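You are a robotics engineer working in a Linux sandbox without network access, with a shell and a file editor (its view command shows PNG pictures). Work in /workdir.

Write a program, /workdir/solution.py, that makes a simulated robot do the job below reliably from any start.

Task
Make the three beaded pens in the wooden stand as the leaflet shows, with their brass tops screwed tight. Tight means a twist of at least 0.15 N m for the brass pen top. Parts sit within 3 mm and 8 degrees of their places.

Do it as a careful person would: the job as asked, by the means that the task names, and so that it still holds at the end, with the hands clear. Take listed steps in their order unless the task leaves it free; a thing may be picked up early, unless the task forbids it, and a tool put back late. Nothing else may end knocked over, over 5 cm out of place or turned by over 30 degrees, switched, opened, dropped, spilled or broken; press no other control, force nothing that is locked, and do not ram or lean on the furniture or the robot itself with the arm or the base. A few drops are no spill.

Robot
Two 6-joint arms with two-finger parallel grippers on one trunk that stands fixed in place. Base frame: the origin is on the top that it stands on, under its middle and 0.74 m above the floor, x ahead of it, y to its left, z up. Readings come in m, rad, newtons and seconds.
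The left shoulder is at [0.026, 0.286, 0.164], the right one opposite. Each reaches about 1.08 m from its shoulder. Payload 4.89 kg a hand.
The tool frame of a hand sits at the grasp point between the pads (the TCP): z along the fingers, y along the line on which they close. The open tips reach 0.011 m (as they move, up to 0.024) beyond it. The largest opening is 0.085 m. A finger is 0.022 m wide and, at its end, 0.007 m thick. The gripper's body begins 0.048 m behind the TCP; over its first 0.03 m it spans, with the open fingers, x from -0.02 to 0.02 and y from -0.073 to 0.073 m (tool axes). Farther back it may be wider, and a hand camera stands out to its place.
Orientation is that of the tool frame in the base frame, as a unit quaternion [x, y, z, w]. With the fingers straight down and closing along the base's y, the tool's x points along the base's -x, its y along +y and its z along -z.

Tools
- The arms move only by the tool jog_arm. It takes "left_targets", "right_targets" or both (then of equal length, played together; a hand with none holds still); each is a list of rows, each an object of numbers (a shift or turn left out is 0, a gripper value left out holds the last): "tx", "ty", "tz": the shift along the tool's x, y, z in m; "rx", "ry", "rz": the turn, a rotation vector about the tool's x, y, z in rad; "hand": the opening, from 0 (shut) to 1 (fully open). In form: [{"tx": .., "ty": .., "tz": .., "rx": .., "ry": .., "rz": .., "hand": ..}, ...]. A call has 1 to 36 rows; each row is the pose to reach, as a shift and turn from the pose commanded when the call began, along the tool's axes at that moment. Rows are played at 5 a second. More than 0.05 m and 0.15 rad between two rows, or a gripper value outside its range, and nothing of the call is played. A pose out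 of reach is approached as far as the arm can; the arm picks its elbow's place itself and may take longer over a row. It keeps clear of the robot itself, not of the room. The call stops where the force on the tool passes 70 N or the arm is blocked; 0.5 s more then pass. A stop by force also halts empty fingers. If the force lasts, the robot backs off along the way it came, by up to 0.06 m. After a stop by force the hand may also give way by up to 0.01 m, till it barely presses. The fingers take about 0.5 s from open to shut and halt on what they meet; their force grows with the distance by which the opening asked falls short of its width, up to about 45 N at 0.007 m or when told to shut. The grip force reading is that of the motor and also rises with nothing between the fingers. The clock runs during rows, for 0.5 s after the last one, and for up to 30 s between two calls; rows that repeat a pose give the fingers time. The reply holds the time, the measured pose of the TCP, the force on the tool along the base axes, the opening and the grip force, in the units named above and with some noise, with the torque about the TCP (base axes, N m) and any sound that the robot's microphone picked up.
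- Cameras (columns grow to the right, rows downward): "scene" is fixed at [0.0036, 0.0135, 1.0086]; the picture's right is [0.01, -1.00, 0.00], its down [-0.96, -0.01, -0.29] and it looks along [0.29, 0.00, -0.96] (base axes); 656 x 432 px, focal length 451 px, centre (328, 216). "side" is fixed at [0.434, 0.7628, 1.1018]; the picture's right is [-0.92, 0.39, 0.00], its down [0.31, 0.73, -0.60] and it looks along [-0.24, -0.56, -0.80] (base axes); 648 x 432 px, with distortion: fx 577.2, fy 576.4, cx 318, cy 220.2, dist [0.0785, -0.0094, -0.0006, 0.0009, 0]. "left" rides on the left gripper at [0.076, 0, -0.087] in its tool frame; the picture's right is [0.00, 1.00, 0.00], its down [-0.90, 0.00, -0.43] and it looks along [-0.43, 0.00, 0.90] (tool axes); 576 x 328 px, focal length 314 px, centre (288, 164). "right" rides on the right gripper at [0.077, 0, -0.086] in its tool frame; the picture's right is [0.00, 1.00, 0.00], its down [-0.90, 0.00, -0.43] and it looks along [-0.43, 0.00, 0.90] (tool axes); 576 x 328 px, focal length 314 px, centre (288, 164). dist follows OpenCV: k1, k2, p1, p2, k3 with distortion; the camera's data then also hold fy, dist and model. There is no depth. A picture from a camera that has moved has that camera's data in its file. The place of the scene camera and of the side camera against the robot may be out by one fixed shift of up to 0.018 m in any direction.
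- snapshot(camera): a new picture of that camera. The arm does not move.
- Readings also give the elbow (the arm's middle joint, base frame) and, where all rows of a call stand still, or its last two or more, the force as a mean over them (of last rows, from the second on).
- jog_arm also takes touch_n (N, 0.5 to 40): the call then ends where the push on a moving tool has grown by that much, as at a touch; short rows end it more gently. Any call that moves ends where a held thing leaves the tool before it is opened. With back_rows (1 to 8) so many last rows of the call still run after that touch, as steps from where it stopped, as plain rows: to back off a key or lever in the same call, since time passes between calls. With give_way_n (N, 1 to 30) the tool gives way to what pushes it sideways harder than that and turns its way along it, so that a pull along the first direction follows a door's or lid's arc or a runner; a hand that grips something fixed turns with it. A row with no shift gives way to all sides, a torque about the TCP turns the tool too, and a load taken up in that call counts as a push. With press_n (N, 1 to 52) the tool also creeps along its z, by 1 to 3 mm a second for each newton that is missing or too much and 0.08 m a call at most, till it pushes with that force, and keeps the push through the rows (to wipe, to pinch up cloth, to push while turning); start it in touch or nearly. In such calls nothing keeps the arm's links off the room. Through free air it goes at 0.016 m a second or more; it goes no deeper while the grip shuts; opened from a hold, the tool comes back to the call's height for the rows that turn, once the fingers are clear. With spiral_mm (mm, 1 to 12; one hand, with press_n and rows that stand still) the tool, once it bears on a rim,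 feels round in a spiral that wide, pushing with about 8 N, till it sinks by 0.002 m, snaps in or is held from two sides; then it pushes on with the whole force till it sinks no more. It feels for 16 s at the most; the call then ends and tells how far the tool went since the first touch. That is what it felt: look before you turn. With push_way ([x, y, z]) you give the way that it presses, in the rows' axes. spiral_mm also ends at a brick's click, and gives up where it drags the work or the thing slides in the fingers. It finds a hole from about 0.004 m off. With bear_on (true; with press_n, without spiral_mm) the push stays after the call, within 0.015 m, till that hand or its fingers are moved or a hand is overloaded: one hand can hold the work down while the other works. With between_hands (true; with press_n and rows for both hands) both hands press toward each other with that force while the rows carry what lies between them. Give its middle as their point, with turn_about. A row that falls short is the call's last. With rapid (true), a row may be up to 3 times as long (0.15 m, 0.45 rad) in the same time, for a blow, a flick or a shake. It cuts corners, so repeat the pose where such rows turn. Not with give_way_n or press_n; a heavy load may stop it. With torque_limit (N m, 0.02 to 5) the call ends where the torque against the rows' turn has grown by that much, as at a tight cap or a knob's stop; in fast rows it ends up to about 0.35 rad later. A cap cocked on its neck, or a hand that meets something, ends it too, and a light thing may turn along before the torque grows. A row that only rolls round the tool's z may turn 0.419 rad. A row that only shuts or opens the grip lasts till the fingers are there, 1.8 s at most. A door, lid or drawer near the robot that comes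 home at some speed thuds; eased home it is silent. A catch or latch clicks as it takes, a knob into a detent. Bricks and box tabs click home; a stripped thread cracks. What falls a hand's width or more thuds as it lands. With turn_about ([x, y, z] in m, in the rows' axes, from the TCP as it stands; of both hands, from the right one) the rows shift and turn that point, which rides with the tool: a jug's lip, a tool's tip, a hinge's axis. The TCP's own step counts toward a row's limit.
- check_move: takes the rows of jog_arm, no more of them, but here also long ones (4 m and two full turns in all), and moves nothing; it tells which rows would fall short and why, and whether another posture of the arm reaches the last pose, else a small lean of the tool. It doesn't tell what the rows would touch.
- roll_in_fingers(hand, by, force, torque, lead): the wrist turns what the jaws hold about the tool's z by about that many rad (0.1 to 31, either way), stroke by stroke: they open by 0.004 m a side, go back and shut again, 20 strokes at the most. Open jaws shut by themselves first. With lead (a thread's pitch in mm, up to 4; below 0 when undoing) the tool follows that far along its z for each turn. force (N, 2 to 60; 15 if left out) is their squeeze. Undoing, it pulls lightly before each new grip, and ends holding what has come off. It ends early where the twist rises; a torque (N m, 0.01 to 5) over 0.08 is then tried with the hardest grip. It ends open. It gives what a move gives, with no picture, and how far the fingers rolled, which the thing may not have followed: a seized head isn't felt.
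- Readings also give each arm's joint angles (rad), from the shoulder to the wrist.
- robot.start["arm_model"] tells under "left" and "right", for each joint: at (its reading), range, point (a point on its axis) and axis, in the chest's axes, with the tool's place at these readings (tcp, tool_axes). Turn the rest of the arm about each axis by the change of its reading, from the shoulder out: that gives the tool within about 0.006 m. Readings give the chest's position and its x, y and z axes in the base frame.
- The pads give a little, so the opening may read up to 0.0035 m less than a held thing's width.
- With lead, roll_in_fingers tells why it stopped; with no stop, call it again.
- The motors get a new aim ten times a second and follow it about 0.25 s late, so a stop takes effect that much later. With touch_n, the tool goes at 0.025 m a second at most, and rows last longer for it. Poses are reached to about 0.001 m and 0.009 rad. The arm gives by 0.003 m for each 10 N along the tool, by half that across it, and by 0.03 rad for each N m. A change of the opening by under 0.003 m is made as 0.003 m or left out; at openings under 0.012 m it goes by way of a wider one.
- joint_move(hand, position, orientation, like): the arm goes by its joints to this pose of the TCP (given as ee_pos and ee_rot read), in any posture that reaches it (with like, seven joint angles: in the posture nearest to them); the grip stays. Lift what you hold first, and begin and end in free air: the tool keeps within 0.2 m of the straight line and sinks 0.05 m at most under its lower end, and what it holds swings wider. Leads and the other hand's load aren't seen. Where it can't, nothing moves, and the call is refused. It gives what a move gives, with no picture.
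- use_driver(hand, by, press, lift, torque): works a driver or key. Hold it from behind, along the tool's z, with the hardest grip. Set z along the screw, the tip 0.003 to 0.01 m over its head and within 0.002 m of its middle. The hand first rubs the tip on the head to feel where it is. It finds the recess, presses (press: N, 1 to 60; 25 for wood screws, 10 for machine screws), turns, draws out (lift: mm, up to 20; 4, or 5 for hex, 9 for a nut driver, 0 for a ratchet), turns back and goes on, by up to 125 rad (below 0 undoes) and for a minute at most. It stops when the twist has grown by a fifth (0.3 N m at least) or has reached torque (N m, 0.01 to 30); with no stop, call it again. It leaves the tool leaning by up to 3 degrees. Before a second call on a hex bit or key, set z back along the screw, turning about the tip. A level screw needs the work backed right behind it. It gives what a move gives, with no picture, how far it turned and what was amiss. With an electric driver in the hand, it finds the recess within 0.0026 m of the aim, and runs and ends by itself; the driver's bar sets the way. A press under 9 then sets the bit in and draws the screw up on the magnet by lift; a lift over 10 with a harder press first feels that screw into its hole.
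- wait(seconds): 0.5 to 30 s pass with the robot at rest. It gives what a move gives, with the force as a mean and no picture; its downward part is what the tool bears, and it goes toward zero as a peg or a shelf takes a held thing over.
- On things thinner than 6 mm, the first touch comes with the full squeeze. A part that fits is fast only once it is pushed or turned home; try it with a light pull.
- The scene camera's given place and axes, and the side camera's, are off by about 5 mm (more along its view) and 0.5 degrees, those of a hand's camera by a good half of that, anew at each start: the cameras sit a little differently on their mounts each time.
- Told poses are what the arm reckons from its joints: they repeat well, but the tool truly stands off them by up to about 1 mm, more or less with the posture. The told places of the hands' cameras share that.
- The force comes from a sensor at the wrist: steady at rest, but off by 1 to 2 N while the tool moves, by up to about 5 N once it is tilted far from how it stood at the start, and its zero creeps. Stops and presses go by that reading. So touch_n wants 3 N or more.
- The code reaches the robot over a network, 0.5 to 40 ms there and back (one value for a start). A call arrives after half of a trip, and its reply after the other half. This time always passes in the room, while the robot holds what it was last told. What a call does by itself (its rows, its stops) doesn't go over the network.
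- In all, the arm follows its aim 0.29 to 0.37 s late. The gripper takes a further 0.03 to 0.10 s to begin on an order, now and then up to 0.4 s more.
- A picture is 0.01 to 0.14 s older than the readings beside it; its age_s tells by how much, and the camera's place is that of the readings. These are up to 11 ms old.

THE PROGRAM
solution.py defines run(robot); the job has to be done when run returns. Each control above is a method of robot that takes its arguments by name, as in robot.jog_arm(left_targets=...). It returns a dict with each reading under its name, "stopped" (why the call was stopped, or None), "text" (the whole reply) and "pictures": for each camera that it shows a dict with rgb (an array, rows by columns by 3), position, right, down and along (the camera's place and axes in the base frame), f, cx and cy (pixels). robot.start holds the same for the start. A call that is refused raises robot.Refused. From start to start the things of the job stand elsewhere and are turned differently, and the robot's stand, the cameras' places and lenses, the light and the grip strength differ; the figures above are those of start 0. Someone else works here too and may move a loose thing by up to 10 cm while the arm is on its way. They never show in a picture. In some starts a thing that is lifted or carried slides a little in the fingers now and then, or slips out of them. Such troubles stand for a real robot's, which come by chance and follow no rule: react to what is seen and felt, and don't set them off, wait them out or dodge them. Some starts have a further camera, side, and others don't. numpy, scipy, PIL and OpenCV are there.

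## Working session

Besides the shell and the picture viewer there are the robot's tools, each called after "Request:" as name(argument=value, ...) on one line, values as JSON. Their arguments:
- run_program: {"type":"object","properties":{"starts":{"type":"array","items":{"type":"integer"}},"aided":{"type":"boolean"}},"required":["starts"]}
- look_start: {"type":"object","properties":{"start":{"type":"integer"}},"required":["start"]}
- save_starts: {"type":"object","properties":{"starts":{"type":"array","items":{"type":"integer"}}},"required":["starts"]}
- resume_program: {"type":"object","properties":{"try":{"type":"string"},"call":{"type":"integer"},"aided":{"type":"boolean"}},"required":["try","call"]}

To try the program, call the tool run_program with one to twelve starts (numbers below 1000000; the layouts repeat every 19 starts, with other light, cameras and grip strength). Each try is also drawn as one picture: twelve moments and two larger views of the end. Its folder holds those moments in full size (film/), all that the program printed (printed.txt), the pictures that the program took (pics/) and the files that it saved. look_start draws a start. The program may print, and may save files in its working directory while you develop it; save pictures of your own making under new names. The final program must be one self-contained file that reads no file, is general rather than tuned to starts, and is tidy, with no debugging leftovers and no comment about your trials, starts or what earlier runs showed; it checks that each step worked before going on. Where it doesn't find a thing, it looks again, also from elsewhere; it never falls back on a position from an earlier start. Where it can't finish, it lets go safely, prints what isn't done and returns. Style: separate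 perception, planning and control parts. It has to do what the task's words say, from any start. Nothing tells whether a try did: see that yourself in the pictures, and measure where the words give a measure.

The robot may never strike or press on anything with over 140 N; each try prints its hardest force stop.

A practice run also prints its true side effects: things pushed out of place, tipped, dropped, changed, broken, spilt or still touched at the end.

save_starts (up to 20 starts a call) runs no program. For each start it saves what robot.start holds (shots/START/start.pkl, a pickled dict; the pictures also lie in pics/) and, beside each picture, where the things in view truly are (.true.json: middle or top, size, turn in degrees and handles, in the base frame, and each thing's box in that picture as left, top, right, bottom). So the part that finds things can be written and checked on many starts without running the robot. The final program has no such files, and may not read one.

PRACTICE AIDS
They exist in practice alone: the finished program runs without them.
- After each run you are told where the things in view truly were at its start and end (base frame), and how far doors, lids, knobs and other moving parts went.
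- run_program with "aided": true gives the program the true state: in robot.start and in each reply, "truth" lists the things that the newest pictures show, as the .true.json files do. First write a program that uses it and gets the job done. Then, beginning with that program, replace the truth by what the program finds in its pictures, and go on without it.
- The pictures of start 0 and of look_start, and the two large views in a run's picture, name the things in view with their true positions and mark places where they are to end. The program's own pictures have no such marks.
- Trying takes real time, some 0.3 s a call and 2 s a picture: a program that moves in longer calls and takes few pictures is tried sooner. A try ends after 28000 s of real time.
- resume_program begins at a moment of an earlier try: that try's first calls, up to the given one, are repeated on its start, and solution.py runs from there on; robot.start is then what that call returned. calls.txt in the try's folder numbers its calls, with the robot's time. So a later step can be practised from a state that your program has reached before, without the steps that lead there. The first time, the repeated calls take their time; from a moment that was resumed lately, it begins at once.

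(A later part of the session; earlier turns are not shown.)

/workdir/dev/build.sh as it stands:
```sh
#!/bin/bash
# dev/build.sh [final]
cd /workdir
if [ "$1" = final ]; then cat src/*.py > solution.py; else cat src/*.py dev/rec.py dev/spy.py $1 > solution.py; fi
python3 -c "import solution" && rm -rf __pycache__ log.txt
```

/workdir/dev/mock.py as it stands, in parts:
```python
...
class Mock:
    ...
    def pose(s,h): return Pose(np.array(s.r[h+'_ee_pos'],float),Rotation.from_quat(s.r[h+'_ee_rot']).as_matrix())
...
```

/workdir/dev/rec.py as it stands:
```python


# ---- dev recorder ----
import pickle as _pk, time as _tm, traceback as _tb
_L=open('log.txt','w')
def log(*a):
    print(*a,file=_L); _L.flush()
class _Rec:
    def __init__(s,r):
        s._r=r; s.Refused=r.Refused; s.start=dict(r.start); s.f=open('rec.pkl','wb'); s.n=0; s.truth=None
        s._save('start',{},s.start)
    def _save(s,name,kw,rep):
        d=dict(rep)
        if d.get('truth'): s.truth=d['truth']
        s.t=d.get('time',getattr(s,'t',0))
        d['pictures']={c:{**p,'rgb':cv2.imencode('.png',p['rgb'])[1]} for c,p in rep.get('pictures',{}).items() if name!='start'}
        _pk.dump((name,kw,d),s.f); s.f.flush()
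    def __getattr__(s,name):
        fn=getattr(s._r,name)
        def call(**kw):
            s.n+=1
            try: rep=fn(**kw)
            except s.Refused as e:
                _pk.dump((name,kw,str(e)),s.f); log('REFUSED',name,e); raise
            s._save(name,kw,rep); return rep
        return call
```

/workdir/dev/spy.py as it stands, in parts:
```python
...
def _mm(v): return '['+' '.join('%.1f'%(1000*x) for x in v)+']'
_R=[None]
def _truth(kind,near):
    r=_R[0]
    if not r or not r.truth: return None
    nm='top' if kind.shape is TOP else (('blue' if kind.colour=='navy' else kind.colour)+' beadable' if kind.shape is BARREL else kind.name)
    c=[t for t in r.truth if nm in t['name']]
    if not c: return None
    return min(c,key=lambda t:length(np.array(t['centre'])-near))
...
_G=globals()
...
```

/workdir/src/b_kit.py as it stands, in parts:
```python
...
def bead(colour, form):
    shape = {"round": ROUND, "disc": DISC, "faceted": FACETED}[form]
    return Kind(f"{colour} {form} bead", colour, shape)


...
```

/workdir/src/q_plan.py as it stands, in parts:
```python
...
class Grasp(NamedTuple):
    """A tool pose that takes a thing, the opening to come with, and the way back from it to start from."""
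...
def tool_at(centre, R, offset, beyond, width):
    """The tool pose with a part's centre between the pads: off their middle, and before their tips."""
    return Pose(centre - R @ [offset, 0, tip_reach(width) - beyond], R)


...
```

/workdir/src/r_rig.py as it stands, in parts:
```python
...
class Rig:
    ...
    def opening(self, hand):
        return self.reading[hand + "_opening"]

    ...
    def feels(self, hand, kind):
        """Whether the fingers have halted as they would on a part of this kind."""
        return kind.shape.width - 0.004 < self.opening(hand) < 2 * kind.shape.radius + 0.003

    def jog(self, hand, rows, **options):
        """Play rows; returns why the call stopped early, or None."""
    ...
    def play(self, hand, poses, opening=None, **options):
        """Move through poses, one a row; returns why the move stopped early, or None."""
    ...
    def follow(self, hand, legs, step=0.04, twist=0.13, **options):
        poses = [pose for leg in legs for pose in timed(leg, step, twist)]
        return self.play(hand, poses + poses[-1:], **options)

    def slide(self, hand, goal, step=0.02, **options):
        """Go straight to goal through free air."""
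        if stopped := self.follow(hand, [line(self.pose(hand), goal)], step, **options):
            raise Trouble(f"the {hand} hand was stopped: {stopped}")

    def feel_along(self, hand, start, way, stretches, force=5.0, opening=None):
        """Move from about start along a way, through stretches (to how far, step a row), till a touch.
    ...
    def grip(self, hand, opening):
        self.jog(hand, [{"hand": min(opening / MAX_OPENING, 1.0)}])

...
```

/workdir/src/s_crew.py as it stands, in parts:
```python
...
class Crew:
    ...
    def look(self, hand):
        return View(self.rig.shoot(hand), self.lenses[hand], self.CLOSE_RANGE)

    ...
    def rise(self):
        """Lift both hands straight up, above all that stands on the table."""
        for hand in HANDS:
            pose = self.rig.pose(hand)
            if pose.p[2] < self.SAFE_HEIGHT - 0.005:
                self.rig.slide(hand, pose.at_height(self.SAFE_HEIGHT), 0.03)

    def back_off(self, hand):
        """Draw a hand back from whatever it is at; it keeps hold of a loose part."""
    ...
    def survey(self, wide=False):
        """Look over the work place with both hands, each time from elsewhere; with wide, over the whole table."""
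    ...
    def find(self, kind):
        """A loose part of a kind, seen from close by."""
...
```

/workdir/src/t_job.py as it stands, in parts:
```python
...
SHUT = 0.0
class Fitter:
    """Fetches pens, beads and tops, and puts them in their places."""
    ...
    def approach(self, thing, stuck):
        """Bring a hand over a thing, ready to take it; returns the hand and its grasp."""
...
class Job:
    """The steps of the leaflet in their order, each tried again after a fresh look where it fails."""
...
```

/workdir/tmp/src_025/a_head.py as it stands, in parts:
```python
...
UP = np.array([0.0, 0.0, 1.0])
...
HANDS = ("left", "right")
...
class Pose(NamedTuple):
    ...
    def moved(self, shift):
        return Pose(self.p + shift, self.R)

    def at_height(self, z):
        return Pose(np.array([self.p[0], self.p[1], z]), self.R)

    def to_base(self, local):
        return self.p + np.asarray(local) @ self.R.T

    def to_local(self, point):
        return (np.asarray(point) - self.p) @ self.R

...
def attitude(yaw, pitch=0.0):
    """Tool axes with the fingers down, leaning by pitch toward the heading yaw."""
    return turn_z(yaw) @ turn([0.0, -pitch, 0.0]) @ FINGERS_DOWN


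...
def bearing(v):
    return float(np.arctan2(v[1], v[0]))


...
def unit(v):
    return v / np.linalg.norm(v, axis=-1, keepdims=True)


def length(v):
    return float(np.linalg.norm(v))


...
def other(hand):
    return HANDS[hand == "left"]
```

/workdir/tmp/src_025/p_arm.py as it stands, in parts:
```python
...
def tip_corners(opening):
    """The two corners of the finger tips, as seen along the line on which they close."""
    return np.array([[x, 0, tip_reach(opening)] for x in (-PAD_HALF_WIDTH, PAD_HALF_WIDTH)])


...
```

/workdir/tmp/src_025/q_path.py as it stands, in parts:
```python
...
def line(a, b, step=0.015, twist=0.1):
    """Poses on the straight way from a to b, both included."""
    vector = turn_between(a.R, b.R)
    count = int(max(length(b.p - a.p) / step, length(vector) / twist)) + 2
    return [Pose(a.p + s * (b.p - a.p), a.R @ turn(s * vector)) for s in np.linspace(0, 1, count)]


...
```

```bash
cd /workdir; cat dev/e16.py; cat src/b_kit.py
```

```text
def _row(pose,shift,rz=0.,**k):
    t=shift@pose.R; return dict(tx=float(t[0]),ty=float(t[1]),tz=float(t[2]),rz=float(rz),**k)
def _try(job,t,variant):
    f,c=job.fitter,job.crew; rig=c.rig; Fitter.PRESS_FORCE=35.
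    pegs=np.vstack([b.pose.to_base(b.pegs) for b in c.scene.boards]); peg=pegs[np.linalg.norm((pegs-t.pose.p)[:,:2],axis=1).argmin()]
    off=(peg-t.pose.p)*[1,1,0]; log('VARIANT',variant,t.kind.name,'off',_mm(off),'z %.1f tilt %.0f'%(1000*t.pose.p[2],np.degrees(t.tilt)))
    if length(off)<.0016: return True
    hand,grasp=f.approach(t,True)
    shift=shift_of(c.look(hand),t)
    if shift is None: shift=np.zeros(3)
    start,far=grasp.pose.moved(shift+0.85*grasp.back),0.85*length(grasp.back)
    rig.play(hand,[start,start],grasp.opening)
    rig.feel_along(hand,start,-unit(grasp.back),[(far-0.018,0.005),(far+.002,0.003)])
    low=rig.pose(hand); z=np.zeros(3); log('off in tool',_mm(off@low.R))
    shut=[_row(low,z,hand=0.),_row(low,z)]
    if variant=='A': rows=shut+[_row(low,h*UP) for h in (.012,.024,.035,.035)]
    if variant=='B': rows=shut+[_row(low,k*unit(off)+h*UP) for k,h in ((.003,0),(.006,.001),(.006,.002),(.003,.006),(.003,.016),(.003,.03),(.003,.035),(.003,.035))]
    if variant=='C': rows=shut+[_row(low,h*UP,rz) for h,rz in ((.003,.14),(.008,.28),(.014,.42),(.024,.42),(.035,.42),(.035,.42))]
    st=rig.jog(hand,rows); r=rig.reading
    log('RESULT',variant,'op %.1f'%(1000*rig.opening(hand)),r[hand+'_contact_force'],r[hand+'_torque'],'mate',r[other(hand)+'_contact_force'],'z %.1f'%(1000*rig.pose(hand).p[2]),st,'heard' in r['text'])
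    v=c.look(hand); tr=_truth(t.kind,t.pose.p); log('  truth',tr and (tr['centre'],tr.get('tilt')),'in tool',tr and _mm(rig.pose(hand).to_local(tr['centre'])))
    ok=rig.feels(hand,t.kind) and r[hand+'_contact_force'][2]>-2.5
    if ok: return True
    rig.slide(hand,low,.004); rig.grip(hand,.03); rig.slide(hand,low.moved(.05*UP)); c.back_off(other(hand))
def run(robot):
    _R[0]=r=_Rec(robot)
    try:
        job=Job(r); c=job.crew; c.rise(); c.survey()
        k=int(robot.start['pictures']['scene']['rgb'].sum())%3
        kind=bead('red','round') if c.scene.stand.p[1]>-.06 else bead('blue','round')
        for variant in ('ABC'*2)[k:k+3]:
            try:
                if _try(job,c.find(kind),variant): break
            except Trouble as e: log('GAVE UP',e); break
    except Exception: log(_tb.format_exc()); print(_tb.format_exc()[-300:])
    log('END calls %d t %.0f'%(r.n,r.t))
# =============================================================================
# The kit
# =============================================================================

def circle(radius, z, sides=24):
    angles = np.arange(sides) * 2 * np.pi / sides
    return np.column_stack([radius * np.cos(angles), radius * np.sin(angles), np.full(sides, z)])


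def corners(half):
    return np.array(list(itertools.product((-1, 1), repeat=3))) * half


@dataclass(frozen=True)
class Shape:
    """A convex body of revolution about its z axis, around its middle, and the tilts at which it can lie."""
    profile: tuple
    width: float
    sides: int = 24
    open_ends: tuple = (1, -1)
    lies_at: tuple = (np.pi / 2,)

    @property
    def points(self):
        return np.vstack([circle(r, z, self.sides) for r, z in self.profile])

    @property
    def radius(self):
        return max(r for r, _ in self.profile)

    @property
    def half(self):
        return max(z for _, z in self.profile)

    def reach(self, R, way):
        """How far the body, turned by R, stands out from its middle along way."""
        return float((self.points @ R.T @ way).max())


def in_mm(*profile):
    return tuple((r / 1000, z / 1000) for r, z in profile)


def mirrored(*profile):
    return in_mm(*profile, *((r, -z) for r, z in profile))


ROUND = Shape(mirrored((8.7, 0.3), (7.95, 3.1), (6.2, 5.8), (4.0, 8.0)), width=0.018, lies_at=(0.55, 1.15, 1.57))
DISC = Shape(mirrored((12.0, 2.3), (8.0, 4.2), (4.0, 5.0)), width=0.024)
FACETED = Shape(mirrored((11.2, 4.45), (8.0, 7.0)), width=0.020, sides=6)
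TOP = Shape(in_mm((6.15, -8.25), (7.65, -6.7), (7.85, 3.5), (6.1, 6.8), (2.95, 8.25)), width=0.016,
            open_ends=(-1,), lies_at=(1.52, 2.15, 2.77))
BARREL = Shape(in_mm((5.0, -44.0), (5.0, 44.0)), width=0.010, open_ends=())
MOUTH_RADIUS = 0.0027


class Kind(NamedTuple):
    name: str
    colour: str
    shape: Shape


def bead(colour, form):
    shape = {"round": ROUND, "disc": DISC, "faceted": FACETED}[form]
    return Kind(f"{colour} {form} bead", colour, shape)


def pen(colour):
    return Kind(f"{colour} pen", colour, BARREL)


BRASS_TOP = Kind("brass top", "brass", TOP)

# The stand, the boards that the kit comes on and the leaflet; their origins lie on the table.
STAND_HALF = np.array([0.100, 0.035, 0.020])
SOCKETS = np.array([[-0.065, 0, 0.041], [0, 0, 0.041], [0.065, 0, 0.041]])
RING_RADIUS = 0.011
PLATE, PLATE_HALF = np.array([0, -0.0295, 0.041]), np.array([0.030, 0.0035, 0.0005])
BOARD_HALF = np.array([0.080, 0.090, 0.004])
BEAD_PEGS = np.array(list(itertools.product((-0.055, 0, 0.055), (-0.06, 0, 0.06), [0])))
TOP_PEGS = np.array(list(itertools.product([-0.045], (-0.06, 0, 0.06), [0])))
PEN_HOLDERS = np.array(list(itertools.product([0.040], (-0.06, 0, 0.06), [0])))
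COLLAR_HEIGHT, PIN_HEIGHT, HOLDER_HEIGHT = 0.013, 0.021, 0.033
LEAFLET_SHEET = Pose(np.array([0.0743, 0.0, 0.1356]), turn([0.0, np.pi / 6, 0.0]))
LEAFLET_HALF = np.array([0.001, 0.210, 0.1485])
WALL_BEHIND_LEAFLET = 0.20
TABLE_SIZE = (0.78, 1.40)

# A pen from the middle of its barrel: its point, the shoulder that the beads rest on, the end of its rod.
PEN_POINT, PEN_SHOULDER, PEN_END = -0.044, 0.044, 0.091
PEN_PAINT = (-0.032, 0.040)
ROD_RADIUS = 0.0012
SEATED_PEN_HEIGHT = 0.052
ROD_END_HEIGHT = SEATED_PEN_HEIGHT + PEN_END

# How far the rod reaches into a top that rests on it and into one that is screwed home, and the thread's pitch.
TOP_RESTS_BY, TOP_SEATS_BY = 0.002, 0.006
THREAD_PITCH = 0.00065
TIGHT_TWIST = 0.15

# The leaflet: the pens from left to right, seen from the stand's brass plate, and their parts from below.
RECIPE = (
    (pen("gold"), bead("red", "round"), bead("white", "disc"), bead("green", "faceted"), BRASS_TOP),
    (pen("pink"), bead("teal", "faceted"), bead("blue", "round"), bead("orange", "disc"), BRASS_TOP),
    (pen("navy"), bead("yellow", "disc"), bead("purple", "faceted"), bead("pink", "round"), BRASS_TOP))
```

```bash
cd /workdir; python3 -c "import mujoco" 2>&1 | tail -1; for d in runs/027* runs/028*; do echo == $d; grep -E "VARIANT|off in tool|RESULT|truth|GAVE|pull|step" $d/log.txt | cut -c1-210 | head -24; done
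```

```text
== runs/027_start11
pull 0 [0.6 -0.4 1.4] [0.7, 3.1, -0.8] mate [-2.0, -1.2, 12.0] 33.6 op 17.3 None
pull 1 [0.4 0.0 2.6] [0.3, 3.0, -1.9] mate [-1.6, 0.7, 10.8] 33.6 op 17.3 None
pull 2 [0.3 -0.1 4.3] [0.4, 1.0, -2.2] mate [-0.9, 2.2, 10.2] 33.6 op 17.3 None
GAVE UP the blue round bead slipped out of the left hand
pull 0 [0.0 0.0 0.1] [0.1, -0.1, -2.9] mate [-3.7, 5.5, 19.6] 34.2 op 16.1 None
pull 1 [-0.1 0.0 0.2] [2.4, 1.1, -5.1] mate [-3.5, 5.2, 19.5] 34.2 op 16.1 None
pull 2 [0.3 0.2 1.0] [0.6, -0.2, -9.9] mate [-3.9, 5.3, 20.6] 34.4 op 16.1 None
pull 3 [0.1 0.2 2.4] [0.2, -0.3, -11.0] mate [-4.2, 5.2, 22.2] 34.8 op 16.1 None
pull 4 [0.0 0.1 3.6] [0.3, -0.8, -11.9] mate [-5.2, 5.8, 24.3] 35.3 op 16.1 None
pull 5 [0.2 0.0 4.7] [0.3, -0.7, -12.5] mate [-5.4, 5.6, 25.7] 35.8 op 16.1 None
pull 6 [0.2 -0.3 5.9] [0.4, -0.6, -13.0] mate [-5.7, 6.1, 27.1] 36.2 op 16.1 None
pull 7 [0.1 -0.3 7.5] [0.7, -0.1, -13.8] mate [-5.8, 6.1, 28.4] 36.6 op 16.1 None
pull 8 [0.1 -0.6 9.0] [0.4, -0.5, -14.7] mate [-6.5, 6.3, 30.1] 37.1 op 16.1 None
pull 9 [-0.3 0.3 13.9] [0.1, 0.1, -0.1] mate [-2.2, -0.2, 18.8] 34.3 op 16.1 None
== runs/027_start6
pull 0 [-0.4 -0.7 0.0] [2.2, -0.8, 0.2] mate [-4.1, 1.2, 12.2] 33.0 op 16.8 None
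pull 1 [-0.5 -0.5 1.6] [1.9, -1.2, -2.2] mate [-3.2, 1.4, 12.1] 33.0 op 16.8 None
pull 2 [-0.5 -0.5 2.6] [-1.0, -0.1, -4.1] mate [-2.3, 1.8, 12.5] 33.0 op 17.3 None
pull 3 [-0.3 -0.2 5.7] [1.7, -0.6, -2.8] mate [-2.3, 3.1, 10.9] 33.0 op 17.3 None
pull 4 [-0.4 -0.5 6.7] [2.3, -1.0, -3.0] mate [-2.5, 3.2, 11.3] 33.1 op 17.3 None
GAVE UP the red round bead slipped out of the left hand
== runs/028_start11
VARIANT C blue round bead off [-2.3 0.6 -0.0] z 21.4 tilt 6
off in tool [2.4 -0.0 -0.3]
RESULT C op 0.0 [-1.7, -0.6, 6.7] [-0.18, 0.07, -0.02] mate [-0.4, 2.0, 0.3] z 56.9 stopped in row 8 (right hand): the force on the tool passed its limit at 70 N (the readings are from after the stop); the comm
  truth ([0.299, 0.239, 0.024], 27) in tool [1.8 -0.5 32.9]
VARIANT A blue round bead off [-5.8 5.0 -0.0] z 21.8 tilt 38
off in tool [7.6 0.3 -0.0]
RESULT A op 0.0 [0.1, 0.1, -0.3] [0.0, 0.01, -0.02] mate [-3.3, 2.3, 36.5] z 71.0 stopped in row 5 (left hand): the held thing left the tool; the commanded pose is now the measured one False
  truth ([0.33, 0.224, 0.016], 180) in tool [-22.7 4.1 55.0]
GAVE UP the blue round bead was not found
== runs/028_start25
VARIANT A red round bead off [2.6 2.0 -0.0] z 21.3 tilt 4
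off in tool [2.2 2.2 -0.9]
RESULT A op 0.0 [-1.1, -0.9, -1.4] [0.04, -0.13, 0.03] mate [-3.6, -0.8, 35.0] z 71.3 stopped in row 6 (left hand): the held thing left the tool; the commanded pose is now the measured one False
  truth ([0.343, 0.289, 0.021], 2) in tool [12.4 2.0 49.0]
VARIANT B red round bead off [2.2 2.5 -0.0] z 21.0 tilt 0
off in tool [2.8 1.7 -0.8]
RESULT B op 0.0 [-0.9, -0.5, -1.3] [0.02, -0.13, 0.0] mate [0.8, -0.2, 34.9] z 70.9 stopped in row 10 (left hand): the held thing left the tool; the commanded pose is now the measured one False
  truth ([0.345, 0.29, 0.021], 2) in tool [9.8 -0.9 49.2]
VARIANT C red round bead off [2.2 2.3 -0.0] z 21.0 tilt 0
off in tool [2.7 1.4 -0.8]
RESULT C op 0.0 [-0.6, -0.7, -1.3] [0.04, -0.07, 0.0] mate [1.9, -0.3, 34.0] z 71.2 stopped in row 8 (left hand): the held thing left the tool; the commanded pose is now the measured one False
  truth ([0.345, 0.292, 0.021], 0) in tool [12.0 -5.4 48.5]
== runs/028_start30
VARIANT C blue round bead off [-2.5 0.8 -0.0] z 21.3 tilt 5
off in tool [2.6 -0.1 -0.2]
RESULT C op 0.0 [-0.9, 0.3, 0.0] [-0.04, -0.11, -0.01] mate [-3.7, -6.3, 35.3] z 72.6 stopped in row 8 (left hand): the held thing left the tool; the commanded pose is now the measured one False
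  truth ([0.298, 0.24, 0.025], 28) in tool [2.4 0.4 47.6]
VARIANT A blue round bead off [-3.3 2.6 -0.0] z 21.5 tilt 9
off in tool [4.1 -0.3 -0.7]
RESULT A op 0.0 [-0.7, -0.1, 0.0] [0.02, -0.1, 0.01] mate [-5.3, -7.0, 33.1] z 72.7 stopped in row 6 (left hand): the held thing left the tool; the commanded pose is now the measured one False
  truth ([0.299, 0.24, 0.026], 28) in tool [8.2 1.1 46.0]
GAVE UP the left hand was stopped: stopped in row 12 (left hand): the force on the tool passed its limit at 84 N (the readings are from after the stop); the commanded pose is now the measured one
== runs/028_start44
VARIANT C red round bead off [1.8 2.0 -0.0] z 21.4 tilt 6
off in tool [-2.6 0.8 -0.3]
RESULT C op 0.0 [-0.1, 0.4, -0.5] [-0.08, -0.01, 0.0] mate [-1.4, -8.3, 34.9] z 71.6 stopped in row 8 (left hand): the held thing left the tool; the commanded pose is now the measured one False
  truth ([0.345, 0.29, 0.021], 7) in tool [-4.5 5.4 50.1]
VARIANT A red round bead off [5.8 0.9 -0.0] z 21.7 tilt 13
off in tool [5.7 -0.6 -1.4]
RESULT A op 0.0 [-0.4, -0.3, -0.1] [0.04, -0.07, -0.02] mate [-4.2, -0.3, 36.1] z 72.1 stopped in row 6 (right hand): the held thing left the tool; the commanded pose is now the measured one False
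  truth ([0.337, 0.286, 0.016], 0) in tool [5.9 1.3 56.3]
GAVE UP the red round bead was not found
== runs/028_start49
VARIANT C blue round bead off [-2.7 0.8 -0.0] z 21.3 tilt 5
off in tool [2.8 0.1 -0.3]
RESULT C op 0.0 [-1.1, -0.3, -0.4] [0.04, -0.14, 0.0] mate [-5.9, -1.0, 35.0] z 72.4 stopped in row 8 (left hand): the held thing left the tool; the commanded pose is now the measured one False
  truth ([0.298, 0.24, 0.024], 28) in tool [3.7 0.6 48.3]
VARIANT A blue round bead off [-4.0 3.3 -0.0] z 21.4 tilt 6
off in tool [5.1 -0.7 -0.6]
RESULT A op 0.0 [-0.2, -0.7, -1.3] [0.08, -0.04, 0.02] mate [-2.4, -3.8, 34.0] z 72.5 stopped in row 6 (left hand): the held thing left the tool; the commanded pose is now the measured one False
  truth ([0.302, 0.242, 0.025], 30) in tool [6.5 4.5 47.1]
VARIANT B blue round bead off [-3.5 4.0 -0.0] z 21.5 tilt 9
off in tool [5.2 0.6 0.8]
RESULT B op 0.0 [-1.2, -0.8, 0.6] [0.08, -0.17, -0.05] mate [-4.3, -3.7, 34.0] z 71.6 stopped in row 10 (left hand): the held thing left the tool; the commanded pose is now the measured one False
  truth ([0.304, 0.24, 0.021], 3) in tool [-7.7 1.5 50.0]
== runs/028_start6
VARIANT B red round bead off [2.8 1.7 -0.0] z 21.3 tilt 5
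off in tool [3.3 -0.1 -0.3]
RESULT B op 0.0 [0.0, -0.2, 0.0] [0.05, 0.0, -0.01] mate [-3.9, -2.7, 33.7] z 72.7 stopped in row 10 (left hand): the held thing left the tool; the commanded pose is now the measured one False
  truth ([0.346, 0.289, 0.022], 10) in tool [3.2 -1.2 50.6]
GAVE UP the left hand was stopped: stopped in row 11 (left hand): the force on the tool passed its limit at 72 N (the readings are from after the stop); the commanded pose is now the measured one
```

```bash
cd /workdir; for d in runs/029*; do echo == $d; grep -vE "^  #" $d/log.txt | cut -c1-130 | head -30; done; grep -n "def board_presses" -A28 src/q_plan.py; grep -n "def reaches" -A45 src/q_plan.py
```

```text
== runs/029_start11
VARIANT D blue round bead off [2.2 -0.7 0.0] z 21.3 tilt 5
  start hand [0.0 0.0] F 0.4 0.0 op 28.1  TRUE off [1.4 -0.7 24.0] tilt 22
  0 hand [4.3 0.0] F -1.9 1.4 op 28.1  
  1 hand [6.7 0.3] F -7.0 4.1 op 28.8  TRUE off [4.4 -0.7 23.0] tilt 7
  2 hand [9.2 -1.0] F -6.8 1.5 op 28.8  
  3 hand [14.5 2.8] F -1.7 0.9 op 28.3  TRUE off [10.4 -1.7 21.0] tilt 5
  4 hand [14.0 2.8] F 0.1 -0.4 op 28.1 the force on the tool passed its limit at 70 N (the readings 
  end hand [0.6 50.2] F 0.3 -0.7 op 34.0  TRUE off [11.4 -1.7 21.0] tilt 6
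VARIANT E blue round bead off [6.2 -2.0 0.0] z 21.4 tilt 6
  start hand [0.0 0.0] F 0.1 0.1 op 28.1  TRUE off [6.8 -2.7 21.0] tilt 3
  0 hand [-0.8 0.2] F 2.4 0.0 op 18.0  
  1 hand [-1.5 1.3] F 11.0 0.0 op 18.0  TRUE off [5.8 -1.7 22.0] tilt 7
  2 hand [-5.7 0.7] F 11.0 0.3 op 18.0  
  3 hand [-6.3 0.9] F 16.2 0.1 op 18.0  TRUE off [0.8 -0.7 22.0] tilt 9
  4 hand [-8.4 -0.4] F 9.3 0.6 op 17.3  
  5 hand [-10.1 7.6] F 1.4 -6.4 op 17.5  TRUE off [-3.2 1.3 24.0] tilt 42
  end hand [-0.2 52.1] F -0.1 -0.2 op 34.0  TRUE off [-3.2 1.3 24.0] tilt 46
VARIANT F blue round bead off [-1.0 0.5 0.0] z 21.5 tilt 47
END calls 100 t 172
== runs/029_start25
VARIANT D red round bead off [-2.6 -2.2 0.0] z 21.3 tilt 5
  start hand [0.0 0.0] F 0.1 0.3 op 28.3  TRUE off [-3.8 -2.6 21.0] tilt 2
  0 hand [5.2 0.0] F 0.3 -0.2 op 28.3  
  1 hand [7.4 0.3] F 0.2 0.1 op 28.3  TRUE off [-3.8 -2.6 21.0] tilt 1
  2 hand [9.0 0.7] F -1.4 2.6 op 28.9  
  3 hand [10.4 1.3] F -5.6 2.4 op 29.3  TRUE off [-3.8 -2.6 21.0] tilt 5
  4 hand [10.6 2.4] F -1.3 3.1 op 28.9  
  5 hand [10.8 2.5] F -2.0 2.4 op 28.3  TRUE off [-3.8 -3.6 21.0] tilt 4
  6 hand [10.5 1.0] F -2.7 8.1 op 28.9  TRUE off [-4.8 -3.6 21.0] tilt 7
  end hand [0.8 47.7] F 0.6 -0.5 op 34.5  TRUE off [-3.8 -2.6 21.0] tilt 2
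VARIANT E red round bead off [-2.2 -2.4 0.0] z 21.0 tilt 0
GAVE UP no hand can take the red round bead
END calls 70 t 122
== runs/029_start30
VARIANT F blue round bead off [2.4 -0.7 0.0] z 21.4 tilt 6
  start hand [0.0 0.0] F -0.1 1.0 op 28.3  TRUE off [-0.6 0.1 24.0] tilt 29
  0 hand [0.9 -0.5] F -6.8 0.6 op 17.5  
  1 hand [4.9 0.5] F -7.8 -1.5 op 17.5  TRUE off [7.4 1.1 24.0] tilt 26
  2 hand [6.9 2.3] F -8.2 -3.9 op 17.5  
  3 hand [9.5 8.8] F -19.4 20.6 op 14.9  TRUE off [12.4 1.1 23.0] tilt 12
  4 hand [14.3 12.1] F 1.3 1.1 op 0.0 the force on the tool passed its limit at 72 N (the readings 
  end hand [0.1 50.3] F -0.5 -0.1 op 34.1  TRUE off [11.4 -1.9 22.0] tilt 3
VARIANT D blue round bead off [5.1 -1.5 0.0] z 21.0 tilt 0
  start hand [0.0 0.0] F -0.3 0.9 op 28.1  TRUE off [6.0 -2.3 21.0] tilt 5
  0 hand [4.9 -0.7] F -0.2 0.6 op 28.1  
  1 hand [6.8 0.5] F 0.2 0.5 op 28.1  TRUE off [6.0 -2.3 21.0] tilt 5
  2 hand [9.3 2.3] F -8.4 9.4 op 28.8  
  3 hand [13.0 -1.4] F -5.9 6.5 op 28.8  TRUE off [12.0 -2.3 21.0] tilt 8
  4 hand [13.7 -1.0] F -7.8 3.6 op 29.3  
  5 hand [16.9 1.9] F -12.6 7.8 op 30.0  TRUE off [14.0 -2.3 20.0] tilt 10
  6 hand [19.0 1.8] F -16.4 14.0 op 30.7  TRUE off [15.0 -3.3 20.0] tilt 19
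  end hand [2.3 44.5] F -0.0 -0.3 op 34.3  TRUE off [12.0 -2.3 21.0] tilt 11
VARIANT E blue round bead off [5.5 -2.4 0.0] z 21.7 tilt 12
  start hand [0.0 0.0] F 0.1 1.2 op 28.1  TRUE off [5.3 -2.2 21.0] tilt 5
  0 hand [-0.5 0.0] F 1.6 0.4 op 17.5  
  1 hand [-1.5 1.2] F 8.6 1.0 op 17.5  TRUE off [4.3 -2.2 21.0] tilt 4
  2 hand [-6.2 0.0] F 10.9 0.0 op 17.5  
  3 hand [-7.0 0.1] F 15.3 1.1 op 17.5  TRUE off [-0.7 -0.2 22.0] tilt 6
  4 hand [-7.6 0.0] F 7.5 1.9 op 18.0  
  5 hand [-8.8 16.9] F 0.2 12.4 op 0.0  TRUE off [-3.7 0.8 23.0] tilt 28
  end hand [0.1 43.2] F -0.2 0.4 op 34.1  TRUE off [-0.7 -18.2 24.0] tilt 26
END calls 128 t 216
== runs/029_start6
VARIANT E red round bead off [-2.6 -2.1 0.0] z 21.4 tilt 6
  start hand [0.0 0.0] F -0.1 0.3 op 27.5  TRUE off [-2.5 -2.3 21.0] tilt 2
  0 hand [0.2 -0.1] F 8.8 1.6 op 17.3  
  1 hand [-1.9 -0.1] F 17.2 4.0 op 17.3  TRUE off [-1.5 -0.3 21.0] tilt 2
  2 hand [-4.4 -0.2] F 23.7 10.9 op 17.3  
  3 hand [-12.2 0.6] F 6.6 2.7 op 17.3  TRUE off [8.5 5.7 22.0] tilt 1
  4 hand [-6.8 0.5] F 0.4 1.5 op 17.3  the force on the tool passed its limit at 70 N (the reading 
  HELD FREE
END calls 53 t 102
197:def board_presses(arms, hand, scene, thing):
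198-    """Tool poses in which shut fingers hold a board down beside a thing on it, leaning away from that."""
199-    board, found = scene.board_near(thing.pose.p).pose, []
200-    away = HandState(parks(arms[other(hand)].side)[0], LOOK_OPENING)
201-    room = Room(arms, hand, HandState(ORIGIN, 0.0), away, obstacles_of(scene))
202-    for yaw in YAWS:
203-        options = []
204-        for apart, swing, pitch in itertools.product((0.045, 0.06, 0.08), (0, 0.5, -0.5), (0.5, 0.7, -0.6, -0.9)):
205-            spot = thing.pose.p - apart * heading(yaw)
206-            if (np.abs(board.to_local([spot, spot - 0.6 * apart * heading(yaw)]))[:, :2] < BOARD_HALF[:2] - 0.008).all():
207-                R = attitude(yaw + swing + np.pi * (pitch < 0), pitch)
208-                tip = min(tip_corners(0.0) @ R.T, key=lambda corner: corner[2])
209-                options.append((30 * apart + abs(swing), Pose(spot - tip, R).at_height(2 * BOARD_HALF[2] - tip[2])))
210-        if options:
211-            poses = [pose.moved(rise * UP) for _, pose in options for rise in (0.008, 0.02, PRESS_RUN_UP)]
212-            things, robot = (gap.reshape(-1, 3).min(1) for gap in room.gaps(poses))
213-            found += sorted(((cost + tightness(gap), pose) for (cost, pose), gap, free in zip(options, robot, things)
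214-                             if free > 0.005 and gap > Room.ROBOT_MARGIN), key=lambda pair: pair[0])[:3]
215-    return best_first(found)
216-
217-
218-def reaches(arms, scene, thing, present, stuck=False):
219-    """Ways to take a thing, the best first; present holds the hands' poses.
220-
221-    For a thing that is stuck on its board, the other hand is not parked but holds that board down.
222-    """
223-    grasps, obstacles, rated = clear_grasps(scene, thing), obstacles_of(scene, [thing]), []
224-    poses = [pose for grasp in grasps for pose in (grasp.pose, grasp.pose.moved(grasp.back))]
225-    for hand in HANDS if grasps else ():
218:def reaches(arms, scene, thing, present, stuck=False):
219-    """Ways to take a thing, the best first; present holds the hands' poses.
220-
221-    For a thing that is stuck on its board, the other hand is not parked but holds that board down.
222-    """
223-    grasps, obstacles, rated = clear_grasps(scene, thing), obstacles_of(scene, [thing]), []
224-    poses = [pose for grasp in grasps for pose in (grasp.pose, grasp.pose.moved(grasp.back))]
225-    for hand in HANDS if grasps else ():
226-        q = arms[hand].joints([present[hand], *poses[::2]])
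227-        effort = 0.04 * np.abs(q[1:, 5] - q[0, 5]) + np.maximum(-arms[hand].side * thing.pose.p[1], 0)
228-        state = HandState(ORIGIN, thing.kind.shape.width)
229-        presses = board_presses(arms, other(hand), scene, thing) if stuck else None
230-        for rank, (park, room) in enumerate(rooms(arms, hand, state, obstacles, presses)):
231-            things, robot = (gap.reshape(-1, 2).min(1) for gap in room.gaps(poses))
232-            costs = effort + (0.05 if stuck else 0.2) * rank + tightness(robot)
233-            rated += [(grasps[k].cost + costs[k], Reach(hand, park, grasps[k]))
234-                      for k in np.flatnonzero((things > 0) & (robot > Room.ROBOT_MARGIN))]
235-    return best_first(rated)
236-
237-
238-def look_poses(room, place, near, taken=()):
239-    """Tool poses that show a place from close by and from another side than the tool poses taken, the best first."""
240-    def side_of(pose):
241-        return unit((pose.to_base(CAMERA_PLACE) - place)[:2])
242-
243-    poses = [Pose(place + rise * UP + ahead * heading(yaw), attitude(yaw))
244-             for rise in (0.052, 0.09, 0.14, 0.2) for ahead in (0.0, 0.04, -0.04) for yaw in YAWS]
245-    things, robot = room.gaps(poses)
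246-    free = (things > Room.TRAVEL_MARGIN) & (robot > Room.ROBOT_MARGIN)
247-    poses, rated = list(itertools.compress(poses, free)), []
248-    if not poses:
249-        return []
250-    rolls = room.arm.joints([near, *poses])[:, 5]
251-    for pose, roll, gap, sight in zip(poses, rolls[1:], robot[free], room.sights(poses, place)):
252-        apart = min((angle_between(side_of(pose), side_of(before)) for before in taken), default=np.pi)
253-        away, slant = pose.p - place, angle_between(pose.to_base(CAMERA_PLACE) - place, UP)
254-        if sight > 0.003:
255-            rated.append((10 * away[2] + 12 * length(away[:2]) + 6 * max(0.4 - slant, 0) + 0.1 * abs(roll - rolls[0])
256-                          + 3 * max(1 - apart, 0) + tightness(gap) + 3 * max(1 - sight / 0.015, 0), pose))
257-    return best_first(rated)
258-
259-
260-def aligned(held, place, axis, yaw):
261-    """The tool pose that puts a held thing's middle at a place, with its axis along axis."""
262-    R = leaning(axis) @ attitude(yaw) @ leaning(-UP, held.pose.R[:, 2])
263-    return Pose(place - R @ held.pose.p, R)
```

```bash
cd /workdir; cat > dev/e18.py <<'EOF'

_ug=upright_grasps
def _try(job,t,variant):
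    f,c=job.fitter,job.crew; rig=c.rig; Fitter.PRESS_FORCE=35.
    def pegof(p):
        pegs=np.vstack([b.pose.to_base(b.pegs) for b in c.scene.boards]); return pegs[np.linalg.norm((pegs-p)[:,:2],axis=1).argmin()]
    peg=pegof(t.pose.p)
    off=(t.pose.p-peg)*[1,1,0]; log('VARIANT',variant,t.kind.name,'off',_mm(off),'z %.1f tilt %.0f'%(1000*t.pose.p[2],np.degrees(t.tilt)))
    if length(off)>.011 or t.pose.p[2]<.0185: log('LOOSE'); return True
    out=unit(off)
    def grasps(thing):
        for d,p in itertools.product((0,.25,-.25,.5,-.5,np.pi,np.pi+.25,np.pi-.25,np.pi+.5,np.pi-.5),(0,)):
            R=attitude(bearing(out)+(np.pi/2 if variant in 'VR' else 0)+d,p); o=.028
            yield Grasp(tool_at(thing.pose.p,R,0,.003,.018).at_height(.011-(tip_corners(.018)@R.T)[:,2].min()),o,.04*UP,abs(np.sin(d))+6*abs(p))
    _G['upright_grasps']=_G['righting_grasps']=grasps
    try: hand,grasp=f.approach(t,True)
    finally: _G['upright_grasps']=_ug
    def note(tag,pic=False):
        r=rig.reading; s=''
        if pic:
            c.look(hand); tr=_truth(t.kind,t.pose.p); s=tr and 'TRUE off %s tilt %s intool %s'%(_mm(tr['centre']-peg),tr.get('tilt'),_mm(rig.pose(hand).to_local(tr['centre'])))
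        log(' ',tag,'dz %.1f'%(1000*(rig.pose(hand).p-low.p)[2]),'F',r[hand+'_contact_force'],'Tz',r[hand+'_torque'][2],'op %.1f'%(1000*rig.opening(hand)),(r['stopped'] or '')[30:70],s)
    start,far=grasp.pose.moved(0.85*grasp.back),0.85*length(grasp.back)
    rig.play(hand,[start,start],grasp.opening)
    rig.feel_along(hand,start,-UP,[(far-0.018,0.005),(far,0.003)])
    low=rig.pose(hand)
    rig.grip(hand,SHUT); note('start',True)
    amp={'W':.6,'V':.6,'P':.22,'R':0}[variant]
    for k in range(8):
        a=amp*(1 if k==0 else 2)*(-1)**k
        if variant=='P': rows=[dict(tz=-.0012*s,rx=float(a*s)) for s in (1/3,2/3,1,1)]; kw=dict(turn_about=[0,0,float(low.p[2]-t.pose.p[2])])
        else: rows=[dict(tz=-.0012)]+[dict(tz=-.0012,rz=float(a*s)) for s in (1/3,2/3,1,1)]; kw={}
        st=rig.jog(hand,rows,**kw); note(k,k%2)
        if st or rig.opening(hand)<.004: break
    else:
        rig.follow(hand,[line(rig.pose(hand),low.moved(.03*UP))],.004); note('pulled',True)
    if rig.feels(hand,t.kind) and length(np.array(rig.reading[hand+'_contact_force']))<2.8 and rig.pose(hand).p[2]>low.p[2]+.02: log('  HELD FREE'); return True
    rig.grip(hand,.034); rig.slide(hand,low.moved(.05*UP)); c.back_off(other(hand)); note('end',True)
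def run(robot):
    _R[0]=r=_Rec(robot)
    try:
        job=Job(r); c=job.crew; c.rise(); c.survey()
        x=robot.start['pictures']['scene']['position'][0]
        plan={.167:'WWWV',.2047:'VVVW',.0667:'PPRR',.0418:'WWWV',.1828:'VVVW',.086:'RPPW'}
        variants=plan[min(plan,key=lambda k:abs(k-x))]
        kind=bead('red','round') if c.scene.stand.p[1]>-.06 else bead('blue','round')
        for variant in variants:
            try:
                try: t=c.find(kind)
                except Trouble: c.survey(); t=c.find(kind)
                if _try(job,t,variant): break
            except Trouble as e:
                log('GAVE UP',e)
                for h in sorted(HANDS,key=lambda h:-c.rig.pose(h).p[2]): c.back_off(h)
    except Exception: log(_tb.format_exc()); print(_tb.format_exc()[-300:])
    log('END calls %d t %.0f'%(r.n,r.t))
EOF
dev/build.sh dev/e18.py; grep -n "def tool_at" -A12 src/q_plan.py; grep -n "def attitude" -A8 src/*.py; grep -n "def clear_grasps" -A22 src/q_plan.py
```

```text
85:def tool_at(centre, R, offset, beyond, width):
86-    """The tool pose with a part's centre between the pads: off their middle, and before their tips."""
87-    return Pose(centre - R @ [offset, 0, tip_reach(width) - beyond], R)
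88-
89-
90-def upright_grasps(thing):
91-    shape, axis = thing.kind.shape, thing.pose.R[:, 2]
92-    lean = leaning(axis)
93-    if shape is BARREL:
94-        for yaw in YAWS:
95-            yield Grasp(Pose(thing.pose.to_base(PEN_GRIP * UP), lean @ attitude(yaw)), 0.026, 0.085 * axis, 0.0)
96-        return
97-    for spin, pitch in itertools.product(YAWS, (0, 0.3, -0.3, 0.52, -0.52)):
src/a_head.py:77:def attitude(yaw, pitch=0.0):
src/a_head.py-78-    """Tool axes with the fingers down, leaning by pitch toward the heading yaw."""
src/a_head.py-79-    return turn_z(yaw) @ turn([0.0, -pitch, 0.0]) @ FINGERS_DOWN
src/a_head.py-80-
src/a_head.py-81-
src/a_head.py-82-def leaning(axis, start=UP):
src/a_head.py-83-    """The least turn that takes start to axis."""
src/a_head.py-84-    normal = np.cross(start, axis)
src/a_head.py-85-    return turn(normal / max(length(normal), 1e-12) * angle_between(start, axis))
157:def clear_grasps(scene, thing):
158-    """For each attitude of the hand, the best grasp of a thing that leaves room for the fingers."""
159-    fallen_grasps = lying_pen_grasps if thing.kind.shape is BARREL else righting_grasps
160-    grasps = list(upright_grasps(thing) if thing.upright else fallen_grasps(thing))
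161-    everything, beside = (obstacles_of(scene, [thing], ground).around(thing.pose.p, 0.2) for ground in (True, False))
162-    kept = []
163-    for opening in {grasp.opening for grasp in grasps}:
164-        group = [grasp for grasp in grasps if grasp.opening == opening]
165-        shut = hand_balls(thing.kind.shape.width)
166-        balls = carried(np.vstack([hand_balls(opening), shut[shut[:, 2] > 0.01]]), [grasp.pose for grasp in group])
167-        for grasp, hard, soft in zip(group, everything.gaps(balls).min(1), beside.gaps(balls).min(1)):
168-            if hard > 0.0004:
169-                crowding = 2 * np.exp(-soft / 0.002) + 0.5 * np.exp(-soft / 0.012)
170-                kept.append(grasp._replace(cost=grasp.cost + crowding))
171-    worst_first = sorted(kept, key=lambda grasp: -grasp.cost)
172-    return list({grasp.pose.R.tobytes(): grasp for grasp in worst_first}.values())
173-
174-
175-class Reach(NamedTuple):
176-    """A grasp, the hand that makes it, and where the other hand waits."""
177-    hand: str
178-    park: Pose
179-    grasp: Grasp
```

```bash
cd /workdir; sed -i 's/at_height(.011-/at_height(.014-/' dev/e18.py; dev/build.sh dev/e18.py
```

```text
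(no output)
```

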